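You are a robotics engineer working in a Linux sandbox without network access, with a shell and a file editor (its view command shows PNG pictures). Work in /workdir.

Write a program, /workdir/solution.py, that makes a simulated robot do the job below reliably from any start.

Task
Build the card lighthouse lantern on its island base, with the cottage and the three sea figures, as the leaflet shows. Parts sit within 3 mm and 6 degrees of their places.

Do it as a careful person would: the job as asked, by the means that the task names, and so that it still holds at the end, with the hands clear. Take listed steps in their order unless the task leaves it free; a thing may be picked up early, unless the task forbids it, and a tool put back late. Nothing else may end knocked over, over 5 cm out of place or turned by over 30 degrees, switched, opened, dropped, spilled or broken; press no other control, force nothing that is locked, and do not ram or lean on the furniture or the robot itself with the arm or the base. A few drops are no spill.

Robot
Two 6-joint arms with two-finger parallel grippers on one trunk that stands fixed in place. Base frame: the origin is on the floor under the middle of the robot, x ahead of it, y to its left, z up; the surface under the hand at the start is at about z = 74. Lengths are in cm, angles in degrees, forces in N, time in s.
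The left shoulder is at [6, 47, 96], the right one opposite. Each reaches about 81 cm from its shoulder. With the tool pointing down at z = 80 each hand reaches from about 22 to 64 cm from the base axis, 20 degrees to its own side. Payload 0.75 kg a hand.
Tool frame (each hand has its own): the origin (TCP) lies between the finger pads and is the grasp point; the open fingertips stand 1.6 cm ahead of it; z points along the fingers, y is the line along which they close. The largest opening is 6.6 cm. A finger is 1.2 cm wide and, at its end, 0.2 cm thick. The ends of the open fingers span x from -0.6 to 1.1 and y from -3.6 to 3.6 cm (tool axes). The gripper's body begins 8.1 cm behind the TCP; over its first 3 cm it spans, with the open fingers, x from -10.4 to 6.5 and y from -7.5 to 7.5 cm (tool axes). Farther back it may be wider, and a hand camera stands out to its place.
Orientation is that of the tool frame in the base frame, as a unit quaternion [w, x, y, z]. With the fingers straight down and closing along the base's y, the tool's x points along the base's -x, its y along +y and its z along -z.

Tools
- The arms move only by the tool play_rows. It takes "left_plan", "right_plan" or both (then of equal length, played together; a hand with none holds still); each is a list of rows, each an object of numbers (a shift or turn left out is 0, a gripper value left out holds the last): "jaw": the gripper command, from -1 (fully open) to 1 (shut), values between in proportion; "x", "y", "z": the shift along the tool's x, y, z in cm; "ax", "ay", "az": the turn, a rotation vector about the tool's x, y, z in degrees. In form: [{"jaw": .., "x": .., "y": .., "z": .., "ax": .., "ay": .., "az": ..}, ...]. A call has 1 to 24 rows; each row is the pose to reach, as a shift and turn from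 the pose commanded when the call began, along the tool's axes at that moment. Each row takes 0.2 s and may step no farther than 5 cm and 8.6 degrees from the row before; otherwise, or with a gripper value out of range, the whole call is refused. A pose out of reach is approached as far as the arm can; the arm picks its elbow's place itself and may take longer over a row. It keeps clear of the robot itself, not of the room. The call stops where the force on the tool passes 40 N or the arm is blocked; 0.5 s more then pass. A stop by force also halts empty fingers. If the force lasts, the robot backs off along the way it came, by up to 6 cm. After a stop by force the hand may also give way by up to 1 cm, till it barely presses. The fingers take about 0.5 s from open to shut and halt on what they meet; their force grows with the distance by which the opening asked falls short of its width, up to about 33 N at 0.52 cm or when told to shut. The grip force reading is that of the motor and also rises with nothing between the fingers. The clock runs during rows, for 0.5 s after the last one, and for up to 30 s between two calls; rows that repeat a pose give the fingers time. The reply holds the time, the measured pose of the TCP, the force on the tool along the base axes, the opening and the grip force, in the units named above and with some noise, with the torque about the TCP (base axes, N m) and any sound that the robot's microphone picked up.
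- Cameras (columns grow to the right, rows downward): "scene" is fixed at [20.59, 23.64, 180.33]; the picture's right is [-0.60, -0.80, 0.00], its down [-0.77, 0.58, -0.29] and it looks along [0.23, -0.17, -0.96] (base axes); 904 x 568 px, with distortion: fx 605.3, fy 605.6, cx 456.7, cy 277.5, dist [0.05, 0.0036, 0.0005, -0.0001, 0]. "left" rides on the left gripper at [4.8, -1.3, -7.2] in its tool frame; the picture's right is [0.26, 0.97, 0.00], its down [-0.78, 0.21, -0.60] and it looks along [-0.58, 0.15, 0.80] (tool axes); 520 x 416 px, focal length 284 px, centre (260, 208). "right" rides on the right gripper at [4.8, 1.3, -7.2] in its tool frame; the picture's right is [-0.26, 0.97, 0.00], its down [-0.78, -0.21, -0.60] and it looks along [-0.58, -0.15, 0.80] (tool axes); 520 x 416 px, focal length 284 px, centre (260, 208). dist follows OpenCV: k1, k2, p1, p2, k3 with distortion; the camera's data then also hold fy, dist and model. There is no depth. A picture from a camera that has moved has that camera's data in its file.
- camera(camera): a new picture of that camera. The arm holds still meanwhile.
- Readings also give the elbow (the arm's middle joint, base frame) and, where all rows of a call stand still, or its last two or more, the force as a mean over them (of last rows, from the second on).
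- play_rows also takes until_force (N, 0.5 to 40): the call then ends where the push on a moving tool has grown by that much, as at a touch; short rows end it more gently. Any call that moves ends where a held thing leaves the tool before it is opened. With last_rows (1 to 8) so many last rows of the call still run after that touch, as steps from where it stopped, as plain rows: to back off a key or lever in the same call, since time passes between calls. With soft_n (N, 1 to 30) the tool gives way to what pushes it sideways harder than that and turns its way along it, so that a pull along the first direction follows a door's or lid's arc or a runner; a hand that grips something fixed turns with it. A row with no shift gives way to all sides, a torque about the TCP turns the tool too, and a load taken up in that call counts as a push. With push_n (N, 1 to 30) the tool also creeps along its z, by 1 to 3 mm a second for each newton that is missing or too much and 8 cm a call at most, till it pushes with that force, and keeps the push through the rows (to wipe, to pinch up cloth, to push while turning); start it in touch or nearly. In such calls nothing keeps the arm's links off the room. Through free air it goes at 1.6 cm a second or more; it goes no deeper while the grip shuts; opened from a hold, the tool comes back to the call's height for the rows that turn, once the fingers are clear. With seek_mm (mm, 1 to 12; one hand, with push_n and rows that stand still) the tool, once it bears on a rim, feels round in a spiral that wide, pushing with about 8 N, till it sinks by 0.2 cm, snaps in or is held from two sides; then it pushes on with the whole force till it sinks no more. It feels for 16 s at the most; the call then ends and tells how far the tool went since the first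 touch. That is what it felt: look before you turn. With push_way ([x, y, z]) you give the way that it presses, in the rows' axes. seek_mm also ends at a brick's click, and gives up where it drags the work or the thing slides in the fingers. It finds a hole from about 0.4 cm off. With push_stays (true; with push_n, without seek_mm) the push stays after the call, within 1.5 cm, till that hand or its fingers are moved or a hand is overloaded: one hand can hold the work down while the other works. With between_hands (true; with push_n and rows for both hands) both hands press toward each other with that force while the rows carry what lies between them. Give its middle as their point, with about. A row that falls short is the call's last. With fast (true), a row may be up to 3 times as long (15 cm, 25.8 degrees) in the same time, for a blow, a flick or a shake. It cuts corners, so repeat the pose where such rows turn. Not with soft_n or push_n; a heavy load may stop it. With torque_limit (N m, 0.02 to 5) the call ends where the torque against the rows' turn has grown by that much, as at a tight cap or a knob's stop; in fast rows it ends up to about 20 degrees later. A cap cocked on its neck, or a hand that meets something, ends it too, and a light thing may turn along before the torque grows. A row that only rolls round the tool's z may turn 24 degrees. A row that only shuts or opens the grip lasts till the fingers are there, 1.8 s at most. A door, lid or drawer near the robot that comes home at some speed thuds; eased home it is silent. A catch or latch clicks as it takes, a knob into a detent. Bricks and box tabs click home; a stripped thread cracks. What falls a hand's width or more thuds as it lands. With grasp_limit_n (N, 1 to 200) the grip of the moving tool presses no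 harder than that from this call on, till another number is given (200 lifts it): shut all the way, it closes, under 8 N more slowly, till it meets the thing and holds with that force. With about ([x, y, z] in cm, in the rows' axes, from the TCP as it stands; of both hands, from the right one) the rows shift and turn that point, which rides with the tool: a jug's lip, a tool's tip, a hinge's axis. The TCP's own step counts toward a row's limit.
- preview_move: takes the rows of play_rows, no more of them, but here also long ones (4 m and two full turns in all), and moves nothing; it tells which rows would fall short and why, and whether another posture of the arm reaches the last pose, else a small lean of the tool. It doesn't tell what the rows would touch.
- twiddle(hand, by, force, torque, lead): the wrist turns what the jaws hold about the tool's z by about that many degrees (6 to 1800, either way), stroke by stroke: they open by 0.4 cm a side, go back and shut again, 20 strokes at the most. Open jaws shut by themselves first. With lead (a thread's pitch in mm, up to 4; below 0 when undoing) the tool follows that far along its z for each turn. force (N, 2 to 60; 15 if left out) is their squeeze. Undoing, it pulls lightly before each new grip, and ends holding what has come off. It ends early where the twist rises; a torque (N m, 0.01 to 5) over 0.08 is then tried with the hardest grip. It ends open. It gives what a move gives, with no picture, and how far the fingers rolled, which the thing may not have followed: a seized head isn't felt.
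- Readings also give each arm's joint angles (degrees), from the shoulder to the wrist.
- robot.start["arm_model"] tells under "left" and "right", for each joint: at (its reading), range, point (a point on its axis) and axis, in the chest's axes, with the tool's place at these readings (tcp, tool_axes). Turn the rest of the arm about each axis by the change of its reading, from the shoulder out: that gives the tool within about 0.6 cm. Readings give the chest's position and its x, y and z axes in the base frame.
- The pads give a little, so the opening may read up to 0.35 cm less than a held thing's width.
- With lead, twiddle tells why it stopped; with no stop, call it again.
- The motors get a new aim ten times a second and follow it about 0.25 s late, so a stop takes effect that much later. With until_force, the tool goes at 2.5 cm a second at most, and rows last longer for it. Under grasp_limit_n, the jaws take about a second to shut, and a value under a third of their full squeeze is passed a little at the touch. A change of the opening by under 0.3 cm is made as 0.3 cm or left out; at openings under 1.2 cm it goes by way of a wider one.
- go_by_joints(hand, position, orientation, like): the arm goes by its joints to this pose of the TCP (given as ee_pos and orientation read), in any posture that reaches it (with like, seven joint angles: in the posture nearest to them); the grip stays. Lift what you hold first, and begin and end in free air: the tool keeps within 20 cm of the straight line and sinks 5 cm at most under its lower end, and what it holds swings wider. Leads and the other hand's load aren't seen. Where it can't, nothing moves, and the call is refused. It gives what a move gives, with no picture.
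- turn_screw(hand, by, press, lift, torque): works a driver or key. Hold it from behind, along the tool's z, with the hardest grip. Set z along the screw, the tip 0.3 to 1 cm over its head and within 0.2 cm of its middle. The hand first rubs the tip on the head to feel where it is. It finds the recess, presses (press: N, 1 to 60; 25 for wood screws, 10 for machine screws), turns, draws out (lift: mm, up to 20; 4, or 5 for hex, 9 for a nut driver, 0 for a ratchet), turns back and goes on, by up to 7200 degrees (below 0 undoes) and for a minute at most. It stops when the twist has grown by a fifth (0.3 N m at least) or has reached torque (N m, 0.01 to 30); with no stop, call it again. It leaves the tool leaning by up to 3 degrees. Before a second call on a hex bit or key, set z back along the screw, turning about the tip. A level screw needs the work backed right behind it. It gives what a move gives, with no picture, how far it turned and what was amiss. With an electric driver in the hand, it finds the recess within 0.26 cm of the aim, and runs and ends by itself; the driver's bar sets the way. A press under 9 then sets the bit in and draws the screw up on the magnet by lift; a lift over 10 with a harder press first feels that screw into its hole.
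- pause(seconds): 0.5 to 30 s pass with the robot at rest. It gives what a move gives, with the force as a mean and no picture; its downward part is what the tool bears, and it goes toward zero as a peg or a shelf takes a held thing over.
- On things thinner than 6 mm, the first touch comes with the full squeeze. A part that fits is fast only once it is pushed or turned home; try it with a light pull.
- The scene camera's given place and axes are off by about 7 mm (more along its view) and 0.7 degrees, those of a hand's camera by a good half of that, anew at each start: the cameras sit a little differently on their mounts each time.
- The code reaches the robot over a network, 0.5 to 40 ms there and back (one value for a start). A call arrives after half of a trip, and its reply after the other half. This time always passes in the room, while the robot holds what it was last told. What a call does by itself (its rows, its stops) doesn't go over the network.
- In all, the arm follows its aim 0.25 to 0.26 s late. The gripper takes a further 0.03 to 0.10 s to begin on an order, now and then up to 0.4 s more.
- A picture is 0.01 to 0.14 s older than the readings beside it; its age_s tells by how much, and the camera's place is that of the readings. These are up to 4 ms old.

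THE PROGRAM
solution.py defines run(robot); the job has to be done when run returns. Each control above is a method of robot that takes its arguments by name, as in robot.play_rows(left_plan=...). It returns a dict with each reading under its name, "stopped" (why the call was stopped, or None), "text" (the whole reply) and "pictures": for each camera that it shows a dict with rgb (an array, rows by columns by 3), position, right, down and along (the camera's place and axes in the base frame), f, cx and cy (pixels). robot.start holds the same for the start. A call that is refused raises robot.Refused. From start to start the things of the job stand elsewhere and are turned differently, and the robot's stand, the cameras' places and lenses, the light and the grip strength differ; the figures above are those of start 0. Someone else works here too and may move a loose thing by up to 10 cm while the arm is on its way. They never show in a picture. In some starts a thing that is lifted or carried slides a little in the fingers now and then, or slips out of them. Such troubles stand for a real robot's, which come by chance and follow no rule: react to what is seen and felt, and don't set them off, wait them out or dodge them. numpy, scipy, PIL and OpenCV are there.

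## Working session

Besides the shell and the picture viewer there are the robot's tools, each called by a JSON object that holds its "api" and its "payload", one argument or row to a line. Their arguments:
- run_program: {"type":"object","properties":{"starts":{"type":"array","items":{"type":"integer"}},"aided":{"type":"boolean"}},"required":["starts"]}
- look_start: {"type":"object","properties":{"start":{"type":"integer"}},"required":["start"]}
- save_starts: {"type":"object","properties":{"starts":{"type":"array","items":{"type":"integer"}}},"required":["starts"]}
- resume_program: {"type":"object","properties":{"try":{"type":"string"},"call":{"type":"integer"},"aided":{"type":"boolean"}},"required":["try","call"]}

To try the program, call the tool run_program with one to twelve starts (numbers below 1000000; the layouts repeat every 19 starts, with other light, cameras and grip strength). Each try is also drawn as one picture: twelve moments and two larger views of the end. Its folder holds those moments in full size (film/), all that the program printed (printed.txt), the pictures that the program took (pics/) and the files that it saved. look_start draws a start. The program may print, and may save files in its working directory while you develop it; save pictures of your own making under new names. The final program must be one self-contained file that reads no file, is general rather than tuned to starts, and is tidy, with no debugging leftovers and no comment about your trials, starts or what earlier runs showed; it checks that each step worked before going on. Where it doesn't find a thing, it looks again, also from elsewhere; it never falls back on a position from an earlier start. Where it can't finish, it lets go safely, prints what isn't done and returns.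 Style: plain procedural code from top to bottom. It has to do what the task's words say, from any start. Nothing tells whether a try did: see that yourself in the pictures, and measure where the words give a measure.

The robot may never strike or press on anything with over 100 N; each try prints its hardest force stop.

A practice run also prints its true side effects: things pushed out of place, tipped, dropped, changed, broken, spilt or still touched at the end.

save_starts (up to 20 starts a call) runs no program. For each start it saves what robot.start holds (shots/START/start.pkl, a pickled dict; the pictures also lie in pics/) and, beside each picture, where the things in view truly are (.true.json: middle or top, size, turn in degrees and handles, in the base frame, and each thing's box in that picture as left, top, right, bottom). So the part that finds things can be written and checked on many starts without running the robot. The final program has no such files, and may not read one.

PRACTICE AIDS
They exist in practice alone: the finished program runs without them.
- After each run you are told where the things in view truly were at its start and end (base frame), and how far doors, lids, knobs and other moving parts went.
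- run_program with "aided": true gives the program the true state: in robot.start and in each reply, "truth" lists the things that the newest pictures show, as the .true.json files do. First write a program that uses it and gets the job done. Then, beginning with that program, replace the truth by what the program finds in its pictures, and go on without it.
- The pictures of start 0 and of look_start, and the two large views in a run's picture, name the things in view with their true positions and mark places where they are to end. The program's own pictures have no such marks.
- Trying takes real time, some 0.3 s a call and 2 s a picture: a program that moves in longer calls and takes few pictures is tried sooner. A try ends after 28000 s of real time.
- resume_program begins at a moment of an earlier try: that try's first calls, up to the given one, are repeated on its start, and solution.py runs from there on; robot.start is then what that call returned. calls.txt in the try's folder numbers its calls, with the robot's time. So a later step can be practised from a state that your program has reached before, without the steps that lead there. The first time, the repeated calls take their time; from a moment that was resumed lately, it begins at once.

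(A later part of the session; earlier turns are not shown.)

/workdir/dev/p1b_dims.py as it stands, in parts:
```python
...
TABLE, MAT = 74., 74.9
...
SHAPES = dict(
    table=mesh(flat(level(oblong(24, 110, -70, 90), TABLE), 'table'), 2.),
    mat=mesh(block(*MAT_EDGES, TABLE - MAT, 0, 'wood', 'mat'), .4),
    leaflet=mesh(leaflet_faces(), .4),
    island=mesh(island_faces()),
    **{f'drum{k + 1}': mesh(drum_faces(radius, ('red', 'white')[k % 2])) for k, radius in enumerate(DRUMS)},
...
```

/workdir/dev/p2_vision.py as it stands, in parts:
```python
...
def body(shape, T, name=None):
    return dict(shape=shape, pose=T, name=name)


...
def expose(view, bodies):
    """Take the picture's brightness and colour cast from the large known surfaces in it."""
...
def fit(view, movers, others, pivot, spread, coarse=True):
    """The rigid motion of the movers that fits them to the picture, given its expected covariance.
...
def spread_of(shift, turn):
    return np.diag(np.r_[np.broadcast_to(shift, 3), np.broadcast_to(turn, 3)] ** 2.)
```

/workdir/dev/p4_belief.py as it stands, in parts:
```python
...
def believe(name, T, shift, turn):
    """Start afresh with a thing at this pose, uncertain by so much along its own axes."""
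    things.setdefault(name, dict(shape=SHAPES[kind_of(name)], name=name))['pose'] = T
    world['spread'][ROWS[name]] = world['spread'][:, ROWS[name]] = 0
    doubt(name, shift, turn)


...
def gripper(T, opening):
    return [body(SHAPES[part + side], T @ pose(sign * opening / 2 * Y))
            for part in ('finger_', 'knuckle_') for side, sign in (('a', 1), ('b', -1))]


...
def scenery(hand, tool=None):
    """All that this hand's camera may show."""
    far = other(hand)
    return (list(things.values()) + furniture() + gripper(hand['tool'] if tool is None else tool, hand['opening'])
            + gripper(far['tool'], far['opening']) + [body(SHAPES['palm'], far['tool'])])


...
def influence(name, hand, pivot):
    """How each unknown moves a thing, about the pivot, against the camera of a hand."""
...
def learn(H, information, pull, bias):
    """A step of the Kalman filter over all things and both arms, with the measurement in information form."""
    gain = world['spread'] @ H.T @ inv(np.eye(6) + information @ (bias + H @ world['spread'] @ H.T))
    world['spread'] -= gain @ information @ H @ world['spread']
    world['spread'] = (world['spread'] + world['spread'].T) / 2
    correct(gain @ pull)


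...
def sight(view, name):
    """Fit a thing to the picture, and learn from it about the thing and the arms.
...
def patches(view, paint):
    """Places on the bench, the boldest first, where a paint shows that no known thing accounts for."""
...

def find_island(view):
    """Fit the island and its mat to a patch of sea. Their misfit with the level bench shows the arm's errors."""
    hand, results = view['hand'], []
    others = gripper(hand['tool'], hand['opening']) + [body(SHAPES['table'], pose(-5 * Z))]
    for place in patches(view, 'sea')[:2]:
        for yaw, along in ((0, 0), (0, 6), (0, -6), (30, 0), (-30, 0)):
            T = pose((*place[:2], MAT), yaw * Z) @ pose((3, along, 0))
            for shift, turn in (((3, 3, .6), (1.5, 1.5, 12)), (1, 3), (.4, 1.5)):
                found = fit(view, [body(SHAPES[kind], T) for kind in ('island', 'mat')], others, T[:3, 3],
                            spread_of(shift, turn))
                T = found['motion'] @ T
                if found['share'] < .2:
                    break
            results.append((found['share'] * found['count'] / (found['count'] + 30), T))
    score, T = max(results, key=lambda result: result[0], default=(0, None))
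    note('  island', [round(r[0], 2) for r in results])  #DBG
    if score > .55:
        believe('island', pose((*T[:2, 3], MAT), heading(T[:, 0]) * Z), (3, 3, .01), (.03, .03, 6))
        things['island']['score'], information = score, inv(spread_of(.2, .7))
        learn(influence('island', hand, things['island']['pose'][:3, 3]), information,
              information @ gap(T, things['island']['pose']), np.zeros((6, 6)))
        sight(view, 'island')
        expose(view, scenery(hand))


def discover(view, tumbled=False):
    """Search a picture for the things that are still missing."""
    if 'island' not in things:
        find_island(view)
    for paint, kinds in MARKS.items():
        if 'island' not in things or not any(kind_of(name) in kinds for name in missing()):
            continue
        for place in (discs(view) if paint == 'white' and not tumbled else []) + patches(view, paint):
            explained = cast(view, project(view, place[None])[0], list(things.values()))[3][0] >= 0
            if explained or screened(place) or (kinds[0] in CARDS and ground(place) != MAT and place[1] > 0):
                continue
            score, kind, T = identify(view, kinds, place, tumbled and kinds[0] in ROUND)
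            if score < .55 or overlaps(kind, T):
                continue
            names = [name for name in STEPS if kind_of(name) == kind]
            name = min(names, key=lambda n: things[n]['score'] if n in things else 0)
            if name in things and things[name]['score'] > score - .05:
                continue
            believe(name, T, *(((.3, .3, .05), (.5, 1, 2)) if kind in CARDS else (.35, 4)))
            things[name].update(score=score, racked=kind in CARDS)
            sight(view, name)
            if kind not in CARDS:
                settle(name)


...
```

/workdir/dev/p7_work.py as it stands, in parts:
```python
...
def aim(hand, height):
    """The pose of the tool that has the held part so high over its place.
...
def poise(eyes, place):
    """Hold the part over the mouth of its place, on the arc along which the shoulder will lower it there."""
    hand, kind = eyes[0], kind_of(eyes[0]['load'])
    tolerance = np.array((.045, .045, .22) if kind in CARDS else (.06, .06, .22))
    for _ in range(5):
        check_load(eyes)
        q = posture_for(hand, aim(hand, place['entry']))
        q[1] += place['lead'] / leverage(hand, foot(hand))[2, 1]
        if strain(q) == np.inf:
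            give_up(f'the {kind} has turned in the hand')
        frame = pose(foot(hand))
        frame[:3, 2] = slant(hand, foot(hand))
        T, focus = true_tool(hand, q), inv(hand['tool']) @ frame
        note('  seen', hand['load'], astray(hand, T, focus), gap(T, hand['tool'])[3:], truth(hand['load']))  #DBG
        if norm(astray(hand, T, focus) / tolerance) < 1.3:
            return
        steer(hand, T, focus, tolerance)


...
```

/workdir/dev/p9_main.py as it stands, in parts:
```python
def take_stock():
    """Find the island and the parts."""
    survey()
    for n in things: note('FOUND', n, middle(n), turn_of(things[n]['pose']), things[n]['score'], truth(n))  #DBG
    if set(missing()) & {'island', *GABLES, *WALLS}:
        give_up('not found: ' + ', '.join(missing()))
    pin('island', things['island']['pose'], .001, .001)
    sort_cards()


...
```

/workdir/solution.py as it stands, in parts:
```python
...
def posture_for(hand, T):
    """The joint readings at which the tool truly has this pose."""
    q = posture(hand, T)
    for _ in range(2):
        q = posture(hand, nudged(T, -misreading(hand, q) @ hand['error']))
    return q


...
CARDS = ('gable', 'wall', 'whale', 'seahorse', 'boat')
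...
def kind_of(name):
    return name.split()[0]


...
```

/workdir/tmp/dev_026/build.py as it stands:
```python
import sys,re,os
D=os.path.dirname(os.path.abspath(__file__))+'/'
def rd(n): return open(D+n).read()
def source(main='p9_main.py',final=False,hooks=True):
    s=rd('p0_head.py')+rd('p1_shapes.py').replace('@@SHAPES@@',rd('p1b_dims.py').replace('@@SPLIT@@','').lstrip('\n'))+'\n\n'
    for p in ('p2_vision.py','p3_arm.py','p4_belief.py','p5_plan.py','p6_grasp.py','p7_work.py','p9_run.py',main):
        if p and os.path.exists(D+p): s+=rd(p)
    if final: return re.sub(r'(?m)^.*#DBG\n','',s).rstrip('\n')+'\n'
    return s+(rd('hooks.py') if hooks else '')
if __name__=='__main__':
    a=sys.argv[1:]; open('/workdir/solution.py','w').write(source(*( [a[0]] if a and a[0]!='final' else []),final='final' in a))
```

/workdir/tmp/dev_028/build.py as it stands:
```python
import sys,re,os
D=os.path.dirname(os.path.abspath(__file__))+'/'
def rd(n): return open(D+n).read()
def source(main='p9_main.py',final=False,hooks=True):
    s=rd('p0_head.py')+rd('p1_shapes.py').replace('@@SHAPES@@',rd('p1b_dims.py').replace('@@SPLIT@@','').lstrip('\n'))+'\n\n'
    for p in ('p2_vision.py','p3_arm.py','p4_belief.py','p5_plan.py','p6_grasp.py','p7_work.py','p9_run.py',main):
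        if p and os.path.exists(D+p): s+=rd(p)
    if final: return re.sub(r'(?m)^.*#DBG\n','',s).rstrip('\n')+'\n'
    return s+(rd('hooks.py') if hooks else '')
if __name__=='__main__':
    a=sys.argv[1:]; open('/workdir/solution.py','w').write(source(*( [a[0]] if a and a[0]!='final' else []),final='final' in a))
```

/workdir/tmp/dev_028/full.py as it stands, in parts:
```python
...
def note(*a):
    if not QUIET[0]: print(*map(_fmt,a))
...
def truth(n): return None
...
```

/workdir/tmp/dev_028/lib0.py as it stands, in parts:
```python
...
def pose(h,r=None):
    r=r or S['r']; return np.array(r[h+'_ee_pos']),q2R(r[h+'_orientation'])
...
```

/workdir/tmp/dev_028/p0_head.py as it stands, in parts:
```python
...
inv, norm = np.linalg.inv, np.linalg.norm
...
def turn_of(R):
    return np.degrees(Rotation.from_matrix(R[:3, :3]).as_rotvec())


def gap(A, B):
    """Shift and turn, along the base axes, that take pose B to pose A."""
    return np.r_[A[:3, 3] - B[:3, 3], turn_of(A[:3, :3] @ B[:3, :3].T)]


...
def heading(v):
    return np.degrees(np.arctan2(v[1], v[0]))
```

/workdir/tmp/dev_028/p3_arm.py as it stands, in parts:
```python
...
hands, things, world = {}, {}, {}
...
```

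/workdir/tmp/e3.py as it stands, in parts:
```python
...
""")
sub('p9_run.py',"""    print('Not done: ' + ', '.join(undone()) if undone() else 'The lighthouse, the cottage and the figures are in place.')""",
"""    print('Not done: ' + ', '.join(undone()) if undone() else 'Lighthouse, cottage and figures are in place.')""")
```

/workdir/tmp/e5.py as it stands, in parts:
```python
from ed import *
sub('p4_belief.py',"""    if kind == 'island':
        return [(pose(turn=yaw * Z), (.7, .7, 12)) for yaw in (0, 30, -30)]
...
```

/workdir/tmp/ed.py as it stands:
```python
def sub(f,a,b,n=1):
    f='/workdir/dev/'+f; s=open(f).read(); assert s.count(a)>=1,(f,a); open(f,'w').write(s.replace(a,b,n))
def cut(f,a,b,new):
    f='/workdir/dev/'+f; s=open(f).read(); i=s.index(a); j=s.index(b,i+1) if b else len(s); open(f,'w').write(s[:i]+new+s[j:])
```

```bash
cd /workdir/dev; cat > ../tmp/e6.py <<'E'
from ed import *
cut('p4_belief.py','def find_island(view','def discover(view','''def island_fits(view):
    """Poses of the island and its mat that suit the patches of sea in a picture, with their scores."""
    others = gripper(view['hand']['tool'], view['hand']['opening']) + [body(SHAPES['table'], pose(-5 * Z))]
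    for place in patches(view, 'sea')[:3]:
        for yaw, along in ((0, 0), (0, -6), (0, 6), (30, 0), (-30, 0)):
            T = pose((*place[:2], MAT), yaw * Z) @ pose((3, along, 0))
            for shift, turn in (((3, 3, .6), (1.5, 1.5, 12)), (1, 3), (.4, 1.5)):
                movers = [body(SHAPES[kind], T) for kind in ('island', 'mat')]
                found = fit(view, movers, others, T[:3, 3], spread_of(shift, turn))
                T = found['motion'] @ T
                if found['share'] < .2:
                    break
            note('  island', found['share'], found['count'], T[:3, 3], turn_of(T))  #DBG
            yield found['share'] * found['count'] / (found['count'] + 30), T


def find_island(view):
    """The island lies level on the mat, so any other tilt or height of it in a picture is the arm's error."""
    T = next((T for score, T in island_fits(view) if score > .6), None)
    if T is not None:
        believe('island', pose((*T[:2, 3], MAT), heading(T[:, 0]) * Z), (3, 3, .01), (.03, .03, 6))
        level_pose, information = things['island']['pose'], inv(spread_of(.2, .7))
        learn(influence('island', view['hand'], level_pose[:3, 3]), information, information @ gap(T, level_pose),
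              np.zeros((6, 6)))
        sight(view, 'island')
        expose(view, scenery(view['hand']))


''')
sub('p9_run.py',"things[n]['score'], truth(n))","things[n].get('score'), truth(n))")
E
PYTHONPATH=../tmp python ../tmp/e6.py; cd ..; grep -n "'score'" dev/p[4-9]*.py | cut -c1-150; cat > tmp/d16.py <<'E'
import re,glob,numpy as np
V=lambda s:[np.array(list(map(float,m.split()))) for m in re.findall(r'\[([-\d. ]+)\]',s)]
for part in ('whale','seahorse','boat','gable a','gable b'):
    R=[]
    for f in sorted(glob.glob('/workdir/runs/02[6-9]_start*/log.txt')):
        L=open(f).read().split('\n')
        for i,l in enumerate(L):
            if 'dipped '+part in l and ' seen ' in ''.join(L[i-3:i]):
                k=0
                for m in L[i+1:]:
                    if 'stir' in m: k+=1
                    elif 'ease' not in m: break
                R.append((*V(l)[0],k))
    R=np.array(R); R=R[np.argsort(R[:,0 if 'gable' not in part else 1])]
    print(part,' '.join(f'({x:.2f},{y:.2f},{z:.2f}):{k:.0f}' for x,y,z,k in R).replace('0.','.'))
E
python tmp/d16.py
```

```text
dev/p4_belief.py:386:            name = min(names, key=lambda n: things[n]['score'] if n in things else 0)
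dev/p4_belief.py:387:            if name in things and things[name]['score'] > score - .05:
dev/p9_main.py:4:    for n in things: note('FOUND', n, middle(n), turn_of(things[n]['pose']), things[n]['score'], truth(n))  #DBG
whale (-.17,-.05,-.43):7 (-.15,-.07,-.42):7 (-.15,-.07,-.42):8 (-.13,-.02,-.42):10 (-.10,-.01,-.38):7 (-.08,-.01,-.43):8 (-.08,-.04,-.44):7 (-.07,-.01,-.36):9 (-.06,.04,-.42):9 (-.06,-.04,-.42):6 (-.06,-.05,-.41):6 (-.04,-.02,-.38):7 (-.04,.02,-.40):7 (-.04,-.03,-.40):7 (-.03,.04,-.40):4 (-.02,-.01,-.30):1 (.01,.06,-.15):1 (.01,.07,-.12):0 (.02,.01,-.35):1 (.02,.03,-.06):0 (.03,-.03,-.18):1 (.05,.05,-.10):0 (.07,.10,.02):0
seahorse (-.12,.06,-.37):9 (-.12,-.10,-.64):1 (-.10,.06,-.33):7 (-.09,-.05,-.37):7 (-.09,.01,-.34):6 (-.08,-.04,-.35):6 (-.07,-.04,-.33):6 (-.05,-.03,-.35):6 (-.04,.05,-.32):7 (-.04,-.02,-.31):7 (-.04,.02,-.32):2 (-.04,-.01,-.34):8 (-.04,.01,-.36):7 (-.02,.08,-.19):1 (-.01,-.00,-.34):1 (-.01,.06,-.14):1 (-.01,.01,-.18):1 (-.00,.00,-.24):1 (.02,.06,-.04):0 (.08,.11,.01):0 (.09,.06,-.01):0
boat (-.16,-.06,-.39):7 (-.13,-.06,-.35):6 (-.13,-.04,-.36):7 (-.12,-.06,-.33):7 (-.11,-.05,-.35):7 (-.08,-.06,-.39):7 (-.08,-.03,-.39):6 (-.08,-.07,-.34):7 (-.07,-.07,-.52):0 (-.05,-.00,-.36):7 (-.02,.02,-.13):0 (.01,.04,-.16):1 (.01,.02,-.15):1 (.02,-.01,-.05):0 (.02,.04,-.20):1 (.02,.01,-.18):1 (.03,-.01,-.11):0 (.03,.00,-.32):1 (.03,.05,-.07):0 (.05,.06,-.19):1 (.06,.04,-.09):0
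gable a (-.09,-.13,-.71):2 (-.01,-.07,-.36):0 (-.10,-.05,-.32):6 (-.07,-.05,-.36):11 (-.11,-.04,-.35):6 (-.05,-.04,-.20):1 (-.09,-.02,-.25):1 (.01,-.02,-.19):1 (.02,-.01,-.05):0 (.02,-.01,-.36):1 (.07,-.01,-.06):0 (-.00,-.01,-.24):2 (-.06,-.00,-.15):1 (-.04,.01,-.16):3 (.02,.01,-.11):0 (.07,.01,-.13):0 (.09,.02,-.09):0 (.01,.02,-.14):1 (.06,.02,-.09):0 (.00,.02,-.13):0 (.02,.03,.08):0 (-.07,.03,-.37):1 (.00,.07,-.06):0 (.03,.08,-.05):0
gable b (-.09,-.10,-.52):0 (-.05,-.09,-.49):0 (-.07,-.09,-.54):0 (-.08,-.06,-.28):1 (-.05,-.04,-.33):6 (.03,-.03,-.16):1 (-.01,-.03,-.26):1 (-.06,-.01,-.28):1 (-.09,.00,-.32):1 (.03,.01,.03):0 (.01,.01,-.13):1 (.01,.01,-.22):1 (-.10,.02,-.33):1 (-.08,.02,-.35):1 (.07,.02,-.10):0 (.04,.02,-.04):0 (-.05,.02,-.32):1 (.00,.02,-.24):1 (-.01,.02,-.36):1 (-.03,.03,-.03):0 (.04,.05,-.01):0 (.04,.06,-.00):0 (.04,.06,-.02):0 (.03,.06,-.05):0Traceback (most recent call last):
  File "/workdir/dev/../tmp/e6.py", line 31, in <module>
    sub('p9_run.py',"things[n]['score'], truth(n))","things[n].get('score'), truth(n))")
    ~~~^^^^^^^^^^^^^^^^^^^^^^^^^^^^^^^^^^^^^^^^^^^^^^^^^^^^^^^^^^^^^^^^^^^^^^^^^^^^^^^^^
  File "/workdir/tmp/ed.py", line 2, in sub
    f='/workdir/dev/'+f; s=open(f).read(); assert s.count(a)>=1,(f,a); open(f,'w').write(s.replace(a,b,n))
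                                                  ^^^^^^^^^^^^^
AssertionError: ('/workdir/dev/p9_run.py', "things[n]['score'], truth(n))")
```

```bash
cd /workdir/dev; cat > ../tmp/e7.py <<'E'
from ed import *
sub('p9_main.py',"things[n]['score'], truth(n))","things[n].get('score'), truth(n))")
sub('p7_work.py','''    """Hold the part over the mouth of its place, on the arc along which the shoulder will lower it there."""
    hand, kind = eyes[0], kind_of(eyes[0]['load'])
    tolerance = np.array((.045, .045, .22) if kind in CARDS else (.06, .06, .22))
''','''    """Hold the part over the mouth of its place, on the arc along which the shoulder will lower it there.

    A wrist that leans gives a little on the way down, so a card's arc crosses its place slightly higher up.
    """
    hand, kind = eyes[0], kind_of(eyes[0]['load'])
    tolerance, higher = ((.045, .045, .22), .15) if kind in CARDS else ((.06, .06, .22), 0)
''')
sub('p7_work.py',"""        q = posture_for(hand, aim(hand, place['entry']))
        q[1] += place['lead'] / leverage""","""        q = posture_for(hand, aim(hand, place['entry'] + higher))
        q[1] += (place['lead'] - higher) / leverage""")
E
PYTHONPATH=../tmp python ../tmp/e7.py; cd ..; python dev/build.py; python tmp/undef.py; grep -n "def find_island" -B16 -A12 solution.py
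```

```text
unused _os
1143-def island_fits(view):
1144-    """Poses of the island and its mat that suit the patches of sea in a picture, with their scores."""
1145-    others = gripper(view['hand']['tool'], view['hand']['opening']) + [body(SHAPES['table'], pose(-5 * Z))]
1146-    for place in patches(view, 'sea')[:3]:
1147-        for yaw, along in ((0, 0), (0, -6), (0, 6), (30, 0), (-30, 0)):
1148-            T = pose((*place[:2], MAT), yaw * Z) @ pose((3, along, 0))
1149-            for shift, turn in (((3, 3, .6), (1.5, 1.5, 12)), (1, 3), (.4, 1.5)):
1150-                movers = [body(SHAPES[kind], T) for kind in ('island', 'mat')]
1151-                found = fit(view, movers, others, T[:3, 3], spread_of(shift, turn))
1152-                T = found['motion'] @ T
1153-                if found['share'] < .2:
1154-                    break
1155-            note('  island', found['share'], found['count'], T[:3, 3], turn_of(T))  #DBG
1156-            yield found['share'] * found['count'] / (found['count'] + 30), T
1157-
1158-
1159:def find_island(view):
1160-    """The island lies level on the mat, so any other tilt or height of it in a picture is the arm's error."""
1161-    T = next((T for score, T in island_fits(view) if score > .6), None)
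1162-    if T is not None:
1163-        believe('island', pose((*T[:2, 3], MAT), heading(T[:, 0]) * Z), (3, 3, .01), (.03, .03, 6))
1164-        level_pose, information = things['island']['pose'], inv(spread_of(.2, .7))
1165-        learn(influence('island', view['hand'], level_pose[:3, 3]), information, information @ gap(T, level_pose),
1166-              np.zeros((6, 6)))
1167-        sight(view, 'island')
1168-        expose(view, scenery(view['hand']))
1169-
1170-
1171-def discover(view, tumbled=False):
```

{"api": "run_program", "payload": {
  "starts": [69,75,57,58,62,64,65,70,72,73],
  "aided": true
}}

```text
start 69: the program ran to its end; ended at 1404 s after 1024 calls; force stops 2, the hardest at 40 N; side effects: none; picture: runs/030_start69/film.png
truly, at the start (base frame, cm): widest tower drum middle [46.2, 17.7, 76.5], turned -76.0 degrees; wide tower drum middle [33.3, 7.9, 76.5], turned -169.0 degrees; medium tower drum middle [48.1, 7.3, 76.5], turned 39.0 degrees; narrow tower drum middle [43.2, 32.8, 75.6], turned 78.0 degrees; narrowest tower drum middle [34.4, 27.5, 75.6], turned -61.0 degrees; tower gallery middle [55.2, 27.3, 75.0], turned -59.0 degrees; battery tea light middle [62.8, -23.5, 76.4], turned 55.0 degrees; lantern glazing middle [67.3, 18.3, 76.0], turned 90.0 degrees; lantern dome middle [30.7, -4.2, 76.4], turned 62.0 degrees; cottage gable middle [60.5, -31.0, 78.5], turned -90.0 degrees; cottage gable middle [60.5, -40.5, 78.5], turned -90.0 degrees; cottage wall middle [53.0, -30.4, 76.9], turned -90.0 degrees; cottage wall middle [53.0, -40.4, 76.9], turned -90.0 degrees; cottage roof middle [40.6, -14.4, 77.4], turned -90.0 degrees; whale figure middle [45.0, -31.2, 77.2], turned -90.0 degrees; seahorse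 figure middle [45.0, -40.5, 78.1], turned -90.0 degrees
truly, at the end (base frame, cm): widest tower drum middle [54.7, -5.8, 78.1], turned 32.0 degrees; wide tower drum middle [54.8, -5.7, 80.7], turned 141.0 degrees; medium tower drum middle [54.7, -5.7, 83.3], turned 34.0 degrees; narrow tower drum middle [54.7, -5.8, 85.9], turned -59.0 degrees; narrowest tower drum middle [54.7, -5.7, 88.5], turned 104.0 degrees; tower gallery middle [54.7, -5.7, 90.5], turned -163.0 degrees; battery tea light middle [54.8, -5.7, 92.0], turned 23.0 degrees; lantern glazing middle [54.7, -5.7, 92.5], turned 105.0 degrees; lantern dome middle [54.7, -5.7, 95.8], turned -78.0 degrees; cottage gable middle [55.0, -19.9, 79.1], turned 180.0 degrees; cottage gable middle [55.0, -14.4, 79.1], turned 180.0 degrees; cottage wall middle [53.0, -17.1, 78.5], turned -90.0 degrees; cottage wall middle [57.0, -17.1, 78.5], turned -90.0 degrees; cottage roof middle [55.0, -17.1, 82.6], turned 90.0 degrees; whale figure middle [48.0, -4.5, 77.8], turned -90.0 degrees; seahorse figure middle [47.9, -12.0, 78.7], turned -90.0 degrees
Setback: the drum1 has turned in the hand
Setback: the left hand was stopped: stopped (left hand): the force on the tool passed its limit at 40 N (the readings are from after the stop); the commanded pose is now the measured one
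Setback: the left hand was stopped: stopped (left hand): the force on the tool passed its limit at 40 N (the readings are from after the stop); the commanded pose is now the measured one
Setback: the drum1 has turned in the hand
Setback: things by the drum1 are not where they were
Lighthouse, cottage and figures are in place.

start 75: the program ran to its end; ended at 1211 s after 890 calls; force stops 0; side effects: none; picture: runs/030_start75/film.png
truly, at the start (base frame, cm): widest tower drum middle [54.8, 18.0, 76.5], turned -90.0 degrees; wide tower drum middle [30.9, 37.9, 75.6], turned -42.0 degrees; medium tower drum middle [59.9, 34.6, 75.6], turned 28.0 degrees; narrow tower drum middle [28.1, 22.0, 76.5], turned 140.0 degrees; narrowest tower drum middle [40.2, 27.4, 76.5], turned -47.0 degrees; tower gallery middle [51.2, 39.9, 75.0], turned 163.0 degrees; battery tea light middle [54.0, 26.7, 76.4], turned 114.0 degrees; lantern glazing middle [47.3, 27.0, 76.9], turned -90.0 degrees; lantern dome middle [31.0, -0.1, 76.8], turned 128.0 degrees; cottage gable middle [55.5, -21.0, 78.5], turned -90.0 degrees; cottage gable middle [55.5, -30.5, 78.5], turned -90.0 degrees; cottage wall middle [48.0, -20.4, 76.9], turned -90.0 degrees; cottage wall middle [48.0, -30.4, 76.9], turned -90.0 degrees; cottage roof middle [33.4, -12.4, 77.4], turned -55.0 degrees; whale figure middle [40.0, -21.1, 77.2], turned -90.0 degrees; seahorse figure middle [40.0, -30.5, 78.1], turned -90.0 degrees
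truly, at the end (base frame, cm): widest tower drum middle [49.7, 4.2, 78.1], turned -120.0 degrees; wide tower drum middle [49.7, 4.1, 80.7], turned 155.0 degrees; medium tower drum middle [49.7, 4.1, 83.3], turned -28.0 degrees; narrow tower drum middle [49.7, 4.2, 85.9], turned 4.0 degrees; narrowest tower drum middle [49.8, 4.1, 88.5], turned -169.0 degrees; tower gallery middle [49.8, 4.1, 90.5], turned -5.0 degrees; battery tea light middle [49.8, 4.2, 92.0], turned 8.0 degrees; lantern glazing middle [49.7, 4.1, 92.5], turned 119.0 degrees; lantern dome middle [49.7, 4.1, 95.8], turned 65.0 degrees; cottage gable middle [50.0, -9.9, 79.1], turned 180.0 degrees; cottage gable middle [49.9, -4.4, 79.1], turned -180.0 degrees; cottage wall middle [48.0, -7.2, 78.5], turned 91.0 degrees; cottage wall middle [51.9, -7.2, 78.5], turned 90.0 degrees; cottage roof middle [50.0, -7.1, 82.6], turned 90.0 degrees; whale figure middle [43.0, 5.4, 77.8], turned -90.0 degrees; seahorse figure middle [43.0, -2.1, 78.7], turned -90.0 degrees
Setback: things by the drum4 are not where they were
Lighthouse, cottage and figures are in place.

start 57: the program ran to its end; ended at 338 s after 237 calls; force stops 0; side effects: none; picture: runs/030_start57/film.png
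truly, at the start (base frame, cm): widest tower drum middle [59.7, 20.5, 76.5], turned 91.0 degrees; wide tower drum middle [41.6, 32.8, 76.5], turned -122.0 degrees; medium tower drum middle [66.2, 30.6, 76.1], turned 91.0 degrees; narrow tower drum middle [33.2, 15.8, 76.5], turned 128.0 degrees; narrowest tower drum middle [63.6, 42.6, 75.6], turned 69.0 degrees; tower gallery middle [30.5, 30.7, 75.5], turned 175.0 degrees; battery tea light middle [59.0, 35.7, 76.4], turned -156.0 degrees; lantern glazing middle [35.8, 42.7, 76.0], turned -170.0 degrees; lantern dome middle [46.8, 21.0, 76.8], turned -16.0 degrees; cottage gable middle [60.5, -16.0, 78.5], turned -90.0 degrees; cottage gable middle [60.5, -25.5, 78.5], turned -90.0 degrees; cottage wall middle [53.0, -15.4, 76.9], turned -90.0 degrees; cottage wall middle [53.0, -25.4, 76.9], turned -90.0 degrees; cottage roof middle [39.2, -4.4, 77.4], turned 32.0 degrees; whale figure middle [45.0, -16.2, 77.2], turned -90.0 degrees; seahorse figure middle [45.0, -25.5, 78.1], turned -90.0 degrees
truly, at the end (base frame, cm): widest tower drum middle [59.7, 20.5, 76.5], turned 91.0 degrees; wide tower drum middle [41.6, 32.8, 76.5], turned -122.0 degrees; medium tower drum middle [66.2, 30.6, 76.1], turned 91.0 degrees; narrow tower drum middle [33.2, 15.8, 76.5], turned 128.0 degrees; narrowest tower drum middle [63.6, 42.6, 75.6], turned 69.0 degrees; tower gallery middle [30.5, 30.7, 75.5], turned 175.0 degrees; battery tea light middle [59.0, 35.7, 76.4], turned -156.0 degrees; lantern glazing middle [35.8, 42.7, 76.0], turned -170.0 degrees; lantern dome middle [46.8, 21.0, 76.8], turned -16.0 degrees; cottage gable middle [54.8, -5.0, 79.1], turned 180.0 degrees; cottage gable middle [54.8, 0.5, 79.1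], turned 179.0 degrees; cottage wall middle [53.0, -15.4, 76.9], turned -90.0 degrees; cottage wall middle [57.5, -2.4, 78.5], turned -105.0 degrees; cottage roof middle [39.2, -4.4, 77.4], turned 32.0 degrees; whale figure middle [45.0, -16.2, 77.2], turned -90.0 degrees; seahorse figure middle [45.0, -25.5, 78.1], turned -90.0 degrees
Setback: the wall is not where it was put
Setback: the wall cannot be reached
Setback: the wall cannot be reached
Setback: the wall cannot be reached
Setback: the wall cannot be reached
Setback: the wall cannot be reached
Setback: the wall cannot be reached
Setback: the wall cannot be reached
Setback: the wall cannot be reached
Not done: wall a, wall b, roof, drum1, drum2, drum3, drum4, drum5, gallery, light, glazing, dome, whale, seahorse, boat

start 58: the program ran to its end; ended at 1116 s after 850 calls; force stops 0; side effects: none; picture: runs/030_start58/film.png
truly, at the start (base frame, cm): widest tower drum middle [64.9, 26.9, 76.3], turned -93.0 degrees; wide tower drum middle [35.5, 36.1, 75.6], turned -45.0 degrees; medium tower drum middle [63.5, 40.3, 75.6], turned -3.0 degrees; narrow tower drum middle [45.5, 17.3, 76.5], turned 94.0 degrees; narrowest tower drum middle [52.0, 17.5, 76.5], turned -90.0 degrees; tower gallery middle [39.2, 25.2, 75.9], turned 18.0 degrees; battery tea light middle [59.8, 16.3, 76.4], turned -135.0 degrees; lantern glazing middle [52.0, 36.6, 76.0], turned 145.0 degrees; lantern dome middle [30.2, 8.9, 76.0], turned -12.0 degrees; cottage gable middle [60.5, -21.0, 78.5], turned -90.0 degrees; cottage gable middle [60.5, -30.5, 78.5], turned -90.0 degrees; cottage wall middle [53.0, -20.4, 76.9], turned -90.0 degrees; cottage wall middle [53.0, -30.4, 76.9], turned -90.0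 degrees; cottage roof middle [35.1, -8.7, 77.4], turned 98.0 degrees; whale figure middle [45.0, -21.2, 77.2], turned -90.0 degrees; seahorse figure middle [45.0, -30.5, 78.1], turned -90.0 degrees
truly, at the end (base frame, cm): widest tower drum middle [54.7, 4.1, 78.1], turned -94.0 degrees; wide tower drum middle [54.8, 4.1, 80.7], turned 110.0 degrees; medium tower drum middle [54.8, 4.1, 83.3], turned -79.0 degrees; narrow tower drum middle [54.8, 4.1, 85.9], turned -163.0 degrees; narrowest tower drum middle [54.8, 4.1, 88.5], turned 179.0 degrees; tower gallery middle [54.7, 4.1, 90.5], turned 153.0 degrees; battery tea light middle [54.8, 4.1, 92.0], turned -124.0 degrees; lantern glazing middle [54.7, 4.0, 92.5], turned -3.0 degrees; lantern dome middle [54.7, 4.1, 95.8], turned 123.0 degrees; cottage gable middle [54.9, -10.0, 79.1], turned -180.0 degrees; cottage gable middle [54.9, -4.5, 79.1], turned -180.0 degrees; cottage wall middle [52.9, -7.2, 78.5], turned -90.0 degrees; cottage wall middle [56.9, -7.2, 78.5], turned -90.0 degrees; cottage roof middle [54.9, -7.2, 82.6], turned -90.0 degrees; whale figure middle [47.9, 5.4, 77.8], turned -90.0 degrees; seahorse figure middle [48.1, -2.1, 78.7], turned -90.0 degrees
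Lighthouse, cottage and figures are in place.

start 62: the program ran to its end; ended at 828 s after 588 calls; force stops 0; side effects: none; picture: runs/030_start62/film.png
truly, at the start (base frame, cm): widest tower drum middle [47.7, 33.0, 76.1], turned -108.0 degrees; wide tower drum middle [40.1, 14.6, 76.5], turned 115.0 degrees; medium tower drum middle [61.7, 30.8, 76.5], turned -175.0 degrees; narrow tower drum middle [30.5, 12.1, 76.2], turned -101.0 degrees; narrowest tower drum middle [52.2, 14.4, 76.5], turned -132.0 degrees; tower gallery middle [32.4, 25.3, 75.9], turned -87.0 degrees; battery tea light middle [34.0, 38.8, 75.5], turned 33.0 degrees; lantern glazing middle [72.8, 28.7, 76.0], turned -64.0 degrees; lantern dome middle [40.2, 5.1, 76.8], turned 0.0 degrees; cottage gable middle [60.5, -21.0, 78.5], turned -90.0 degrees; cottage gable middle [60.5, -30.5, 78.5], turned -90.0 degrees; cottage wall middle [53.0, -20.4, 76.9], turned -90.0 degrees; cottage wall middle [53.0, -30.4, 76.9], turned -90.0 degrees; cottage roof middle [34.0, -4.2, 77.4], turned 46.0 degrees; whale figure middle [45.0, -21.2, 77.2], turned -90.0 degrees; seahorse figure middle [45.0, -30.5, 78.1], turned -90.0 degrees
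truly, at the end (base frame, cm): widest tower drum middle [54.7, 4.2, 78.1], turned 101.0 degrees; wide tower drum middle [54.7, 4.2, 80.7], turned -125.0 degrees; medium tower drum middle [54.7, 4.2, 83.3], turned -145.0 degrees; narrow tower drum middle [54.6, 4.2, 85.9], turned 31.0 degrees; narrowest tower drum middle [54.6, 4.2, 88.5], turned -77.0 degrees; tower gallery middle [54.6, 4.2, 90.5], turned 78.0 degrees; battery tea light middle [54.6, 4.3, 92.0], turned 165.0 degrees; lantern glazing middle [81.1, 26.9, 76.0], turned -68.0 degrees; lantern dome middle [40.2, 5.1, 76.8], turned 1.0 degrees; cottage gable middle [54.9, -10.0, 79.1], turned 179.0 degrees; cottage gable middle [54.9, -4.5, 79.1], turned 179.0 degrees; cottage wall middle [52.9, -7.2, 78.5], turned -90.0 degrees; cottage wall middle [56.9, -7.2, 78.5], turned -90.0 degrees; cottage roof middle [54.9, -7.2, 82.6], turned 90.0 degrees; whale figure middle [45.0, -21.2, 77.2], turned -90.0 degrees; seahorse figure middle [45.0, -30.5, 78.1], turned -90.0 degrees
Setback: things by the glazing are not where they were
Setback: the glazing cannot be reached
Setback: the glazing cannot be reached
Setback: the glazing cannot be reached
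Setback: the glazing cannot be reached
Setback: the glazing cannot be reached
Setback: the glazing cannot be reached
Setback: the glazing cannot be reached
Setback: the glazing cannot be reached
Not done: glazing, dome, whale, seahorse, boat

start 64: the program ran to its end; ended at 1253 s after 879 calls; force stops 0; side effects: none; picture: runs/030_start64/film.png
truly, at the start (base frame, cm): widest tower drum middle [56.8, 21.8, 76.5], turned 64.0 degrees; wide tower drum middle [44.5, 27.0, 76.5], turned -90.0 degrees; medium tower drum middle [73.2, 26.1, 75.6], turned 7.0 degrees; narrow tower drum middle [42.0, 17.2, 76.5], turned -62.0 degrees; narrowest tower drum middle [38.6, 36.6, 75.6], turned -7.0 degrees; tower gallery middle [34.4, 25.9, 75.9], turned 75.0 degrees; battery tea light middle [48.0, 34.4, 75.5], turned 76.0 degrees; lantern glazing middle [55.5, 41.5, 76.0], turned -143.0 degrees; lantern dome middle [30.9, 10.9, 76.4], turned 72.0 degrees; cottage gable middle [60.5, -21.0, 78.5], turned -90.0 degrees; cottage gable middle [60.5, -30.5, 78.5], turned -90.0 degrees; cottage wall middle [53.0, -20.4, 76.9], turned -90.0 degrees; cottage wall middle [53.0, -30.4, 76.9], turned -90.0 degrees; cottage roof middle [36.4, -2.9, 77.4], turned 61.0 degrees; whale figure middle [45.0, -21.1, 77.2], turned -90.0 degrees; seahorse figure middle [45.0, -30.5, 78.1], turned -90.0 degrees
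truly, at the end (base frame, cm): widest tower drum middle [54.7, 4.3, 78.1], turned -13.0 degrees; wide tower drum middle [54.8, 4.2, 80.7], turned 118.0 degrees; medium tower drum middle [54.8, 4.3, 83.3], turned 23.0 degrees; narrow tower drum middle [54.7, 4.3, 85.9], turned 165.0 degrees; narrowest tower drum middle [54.8, 4.3, 88.5], turned 129.0 degrees; tower gallery middle [54.8, 4.3, 90.5], turned -97.0 degrees; battery tea light middle [54.8, 4.4, 92.0], turned -71.0 degrees; lantern glazing middle [54.8, 4.2, 92.5], turned 83.0 degrees; lantern dome middle [54.8, 4.3, 95.8], turned -156.0 degrees; cottage gable middle [55.0, -9.8, 79.1], turned -180.0 degrees; cottage gable middle [54.9, -4.3, 79.1], turned 180.0 degrees; cottage wall middle [53.0, -7.1, 78.5], turned -90.0 degrees; cottage wall middle [56.9, -7.1, 78.5], turned 90.0 degrees; cottage roof middle [55.0, -7.0, 82.6], turned 90.0 degrees; whale figure middle [48.0, 5.6, 77.8], turned -91.0 degrees; seahorse figure middle [48.0, -1.9, 78.7], turned -90.0 degrees
Lighthouse, cottage and figures are in place.

start 65: the program ran to its end; ended at 359 s after 209 calls; force stops 0; side effects: none; picture: runs/030_start65/film.png
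truly, at the start (base frame, cm): widest tower drum middle [59.8, 23.0, 76.5], turned -90.0 degrees; wide tower drum middle [51.5, 25.3, 76.5], turned -92.0 degrees; medium tower drum middle [48.0, 44.0, 75.6], turned 141.0 degrees; narrow tower drum middle [41.1, 0.7, 76.5], turned 159.0 degrees; narrowest tower drum middle [43.8, 21.8, 76.5], turned -62.0 degrees; tower gallery middle [33.9, 42.7, 75.0], turned -162.0 degrees; battery tea light middle [29.1, -10.0, 75.5], turned 75.0 degrees; lantern glazing middle [51.9, 35.5, 76.9], turned 12.0 degrees; lantern dome middle [56.6, 42.8, 75.9], turned -146.0 degrees; cottage gable middle [60.5, -16.0, 78.5], turned -90.0 degrees; cottage gable middle [60.5, -25.5, 78.5], turned -90.0 degrees; cottage wall middle [53.0, -15.4, 76.9], turned -90.0 degrees; cottage wall middle [53.0, -25.4, 76.9], turned -90.0 degrees; cottage roof middle [31.2, 13.3, 76.9], turned 98.0 degrees; whale figure middle [45.0, -16.1, 77.2], turned -90.0 degrees; seahorse figure middle [45.0, -25.5, 78.1], turned -90.0 degrees
truly, at the end (base frame, cm): widest tower drum middle [59.8, 23.0, 76.5], turned -90.0 degrees; wide tower drum middle [51.5, 25.3, 76.5], turned -92.0 degrees; medium tower drum middle [48.0, 44.0, 75.6], turned 141.0 degrees; narrow tower drum middle [41.1, 0.7, 76.5], turned 159.0 degrees; narrowest tower drum middle [43.8, 21.8, 76.5], turned -62.0 degrees; tower gallery middle [33.9, 42.7, 75.0], turned -162.0 degrees; battery tea light middle [29.1, -10.0, 75.5], turned 75.0 degrees; lantern glazing middle [51.9, 35.5, 76.9], turned 12.0 degrees; lantern dome middle [56.6, 42.8, 75.9], turned -146.0 degrees; cottage gable middle [54.9, -4.9, 79.1], turned -179.0 degrees; cottage gable middle [54.9, 0.6, 79.1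], turned 180.0 degrees; cottage wall middle [53.0, -15.4, 76.9], turned -90.0 degrees; cottage wall middle [36.4, -6.9, 76.9], turned 121.0 degrees; cottage roof middle [31.2, 13.3, 76.9], turned 98.0 degrees; whale figure middle [45.0, -16.1, 77.2], turned -90.0 degrees; seahorse figure middle [45.0, -25.5, 78.1], turned -90.0 degrees
Setback: the wall has turned in the hand
Setback: the wall has turned in the hand
Setback: the wall has turned in the hand
Setback: the wall has turned in the hand
Setback: the wall has turned in the hand
Setback: the wall has turned in the hand
Setback: the wall has turned in the hand
Setback: the wall has turned in the hand
Setback: the wall has turned in the hand
Not done: wall a, wall b, roof, drum1, drum2, drum3, drum4, drum5, gallery, light, glazing, dome, whale, seahorse, boat

start 70: the program ran to its end; ended at 1156 s after 846 calls; force stops 0; side effects: none; picture: runs/030_start70/film.png
truly, at the start (base frame, cm): widest tower drum middle [59.8, 18.0, 76.5], turned -90.0 degrees; wide tower drum middle [47.5, 36.4, 75.6], turned 60.0 degrees; medium tower drum middle [51.2, 15.9, 76.5], turned 19.0 degrees; narrow tower drum middle [31.0, 12.6, 76.2], turned -108.0 degrees; narrowest tower drum middle [65.2, 36.7, 75.6], turned 144.0 degrees; tower gallery middle [31.5, 29.2, 75.8], turned -90.0 degrees; battery tea light middle [67.0, 26.0, 75.2], turned -83.0 degrees; lantern glazing middle [40.5, 27.1, 76.9], turned 29.0 degrees; lantern dome middle [52.0, 24.3, 76.8], turned -117.0 degrees; cottage gable middle [60.5, -21.0, 78.5], turned -90.0 degrees; cottage gable middle [60.5, -30.5, 78.5], turned -90.0 degrees; cottage wall middle [53.0, -20.4, 76.9], turned -90.0 degrees; cottage wall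 middle [53.0, -30.4, 76.9], turned -90.0 degrees; cottage roof middle [37.9, 2.8, 77.4], turned -23.0 degrees; whale figure middle [45.0, -21.2, 77.2], turned -90.0 degrees; seahorse figure middle [45.0, -30.5, 78.1], turned -90.0 degrees
truly, at the end (base frame, cm): widest tower drum middle [54.8, 4.2, 78.1], turned -89.0 degrees; wide tower drum middle [54.9, 4.3, 80.7], turned 148.0 degrees; medium tower drum middle [54.8, 4.3, 83.3], turned 87.0 degrees; narrow tower drum middle [54.8, 4.3, 85.9], turned 35.0 degrees; narrowest tower drum middle [54.8, 4.3, 88.5], turned 156.0 degrees; tower gallery middle [54.8, 4.3, 90.5], turned 24.0 degrees; battery tea light middle [54.9, 4.3, 92.0], turned 155.0 degrees; lantern glazing middle [54.9, 4.2, 92.5], turned 128.0 degrees; lantern dome middle [54.9, 4.2, 95.8], turned -43.0 degrees; cottage gable middle [55.0, -9.9, 79.1], turned 179.0 degrees; cottage gable middle [55.0, -4.4, 79.1], turned 179.0 degrees; cottage wall middle [53.0, -7.1, 78.5], turned -90.0 degrees; cottage wall middle [56.9, -7.1, 78.5], turned -90.0 degrees; cottage roof middle [55.0, -7.1, 82.6], turned -90.0 degrees; whale figure middle [48.0, 5.5, 77.8], turned -90.0 degrees; seahorse figure middle [48.0, -1.9, 78.7], turned -90.0 degrees
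Setback: things by the light are not where they were
Lighthouse, cottage and figures are in place.

start 72: the program ran to its end; ended at 1331 s after 878 calls; force stops 0; side effects: none; picture: runs/030_start72/film.png
truly, at the start (base frame, cm): widest tower drum middle [59.8, 18.0, 76.5], turned -90.0 degrees; wide tower drum middle [57.4, 38.5, 75.6], turned -95.0 degrees; medium tower drum middle [52.1, 28.7, 76.5], turned 24.0 degrees; narrow tower drum middle [33.0, 17.0, 76.5], turned 57.0 degrees; narrowest tower drum middle [52.0, 17.5, 76.5], turned -90.0 degrees; tower gallery middle [39.2, 25.3, 75.9], turned -69.0 degrees; battery tea light middle [29.9, -15.1, 75.5], turned 91.0 degrees; lantern glazing middle [49.4, 38.6, 76.0], turned 127.0 degrees; lantern dome middle [44.2, 17.5, 76.8], turned -90.0 degrees; cottage gable middle [60.5, -21.0, 78.5], turned -90.0 degrees; cottage gable middle [60.5, -30.5, 78.5], turned -90.0 degrees; cottage wall middle [53.0, -20.4, 76.9], turned -90.0 degrees; cottage wall middle [53.0, -30.4, 76.9], turned -90.0 degrees; cottage roof middle [35.9, 0.4, 77.4], turned -126.0 degrees; whale figure middle [45.0, -21.1, 77.2], turned -90.0 degrees; seahorse figure middle [45.0, -30.5, 78.1], turned -90.0 degrees
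truly, at the end (base frame, cm): widest tower drum middle [54.7, 4.3, 78.1], turned -134.0 degrees; wide tower drum middle [54.8, 4.3, 80.7], turned 130.0 degrees; medium tower drum middle [54.8, 4.3, 83.3], turned -113.0 degrees; narrow tower drum middle [54.8, 4.3, 85.9], turned -62.0 degrees; narrowest tower drum middle [54.7, 4.3, 88.5], turned -180.0 degrees; tower gallery middle [54.7, 4.3, 90.5], turned 158.0 degrees; battery tea light middle [54.7, 4.3, 92.0], turned 106.0 degrees; lantern glazing middle [54.8, 4.2, 92.5], turned 10.0 degrees; lantern dome middle [54.7, 4.2, 95.8], turned 148.0 degrees; cottage gable middle [54.9, -9.9, 79.1], turned 180.0 degrees; cottage gable middle [55.0, -4.3, 79.1], turned 180.0 degrees; cottage wall middle [53.0, -7.1, 78.5], turned -90.0 degrees; cottage wall middle [56.9, -7.1, 78.5], turned -90.0 degrees; cottage roof middle [55.0, -7.2, 82.6], turned 90.0 degrees; whale figure middle [48.0, 5.5, 77.8], turned -90.0 degrees; seahorse figure middle [48.0, -1.9, 78.7], turned -90.0 degrees
Setback: things by the glazing are not where they were
Lighthouse, cottage and figures are in place.

start 73: the program ran to its end; ended at 1026 s after 767 calls; force stops 0; side effects: none; picture: runs/030_start73/film.png
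truly, at the start (base frame, cm): widest tower drum middle [42.1, 38.9, 75.6], turned -94.0 degrees; wide tower drum middle [69.1, 34.3, 75.6], turned 56.0 degrees; medium tower drum middle [60.7, 17.6, 76.5], turned -35.0 degrees; narrow tower drum middle [40.9, 18.0, 76.5], turned -176.0 degrees; narrowest tower drum middle [52.0, 17.5, 76.5], turned -90.0 degrees; tower gallery middle [35.0, 28.2, 75.9], turned -170.0 degrees; battery tea light middle [34.6, 16.4, 76.4], turned -84.0 degrees; lantern glazing middle [46.5, 24.8, 76.9], turned -117.0 degrees; lantern dome middle [30.6, 9.6, 76.3], turned 102.0 degrees; cottage gable middle [60.5, -21.0, 78.5], turned -90.0 degrees; cottage gable middle [60.5, -30.5, 78.5], turned -90.0 degrees; cottage wall middle [53.0, -20.4, 76.9], turned -90.0 degrees; cottage wall middle [53.0, -30.4, 76.9], turned -90.0 degrees; cottage roof middle [36.8, -0.1, 77.4], turned 84.0 degrees; whale figure middle [45.0, -21.1, 77.2], turned -90.0 degrees; seahorse figure middle [45.0, -30.5, 78.1], turned -90.0 degrees
truly, at the end (base frame, cm): widest tower drum middle [54.7, 4.3, 78.1], turned 38.0 degrees; wide tower drum middle [54.7, 4.2, 80.7], turned 21.0 degrees; medium tower drum middle [54.7, 4.2, 83.3], turned -67.0 degrees; narrow tower drum middle [54.7, 4.2, 85.9], turned -58.0 degrees; narrowest tower drum middle [54.7, 4.3, 88.5], turned -32.0 degrees; tower gallery middle [54.7, 4.3, 90.5], turned -5.0 degrees; battery tea light middle [54.6, 4.3, 92.0], turned 52.0 degrees; lantern glazing middle [54.7, 4.3, 92.5], turned -29.0 degrees; lantern dome middle [54.7, 4.2, 95.8], turned -122.0 degrees; cottage gable middle [55.0, -9.9, 79.1], turned 180.0 degrees; cottage gable middle [55.0, -4.4, 79.1], turned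 180.0 degrees; cottage wall middle [53.0, -7.1, 78.5], turned -90.0 degrees; cottage wall middle [56.9, -7.1, 78.5], turned -90.0 degrees; cottage roof middle [55.0, -7.2, 82.6], turned 90.0 degrees; whale figure middle [47.9, 5.5, 77.8], turned -90.0 degrees; seahorse figure middle [47.9, -2.0, 78.7], turned -90.0 degrees
Lighthouse, cottage and figures are in place.
```

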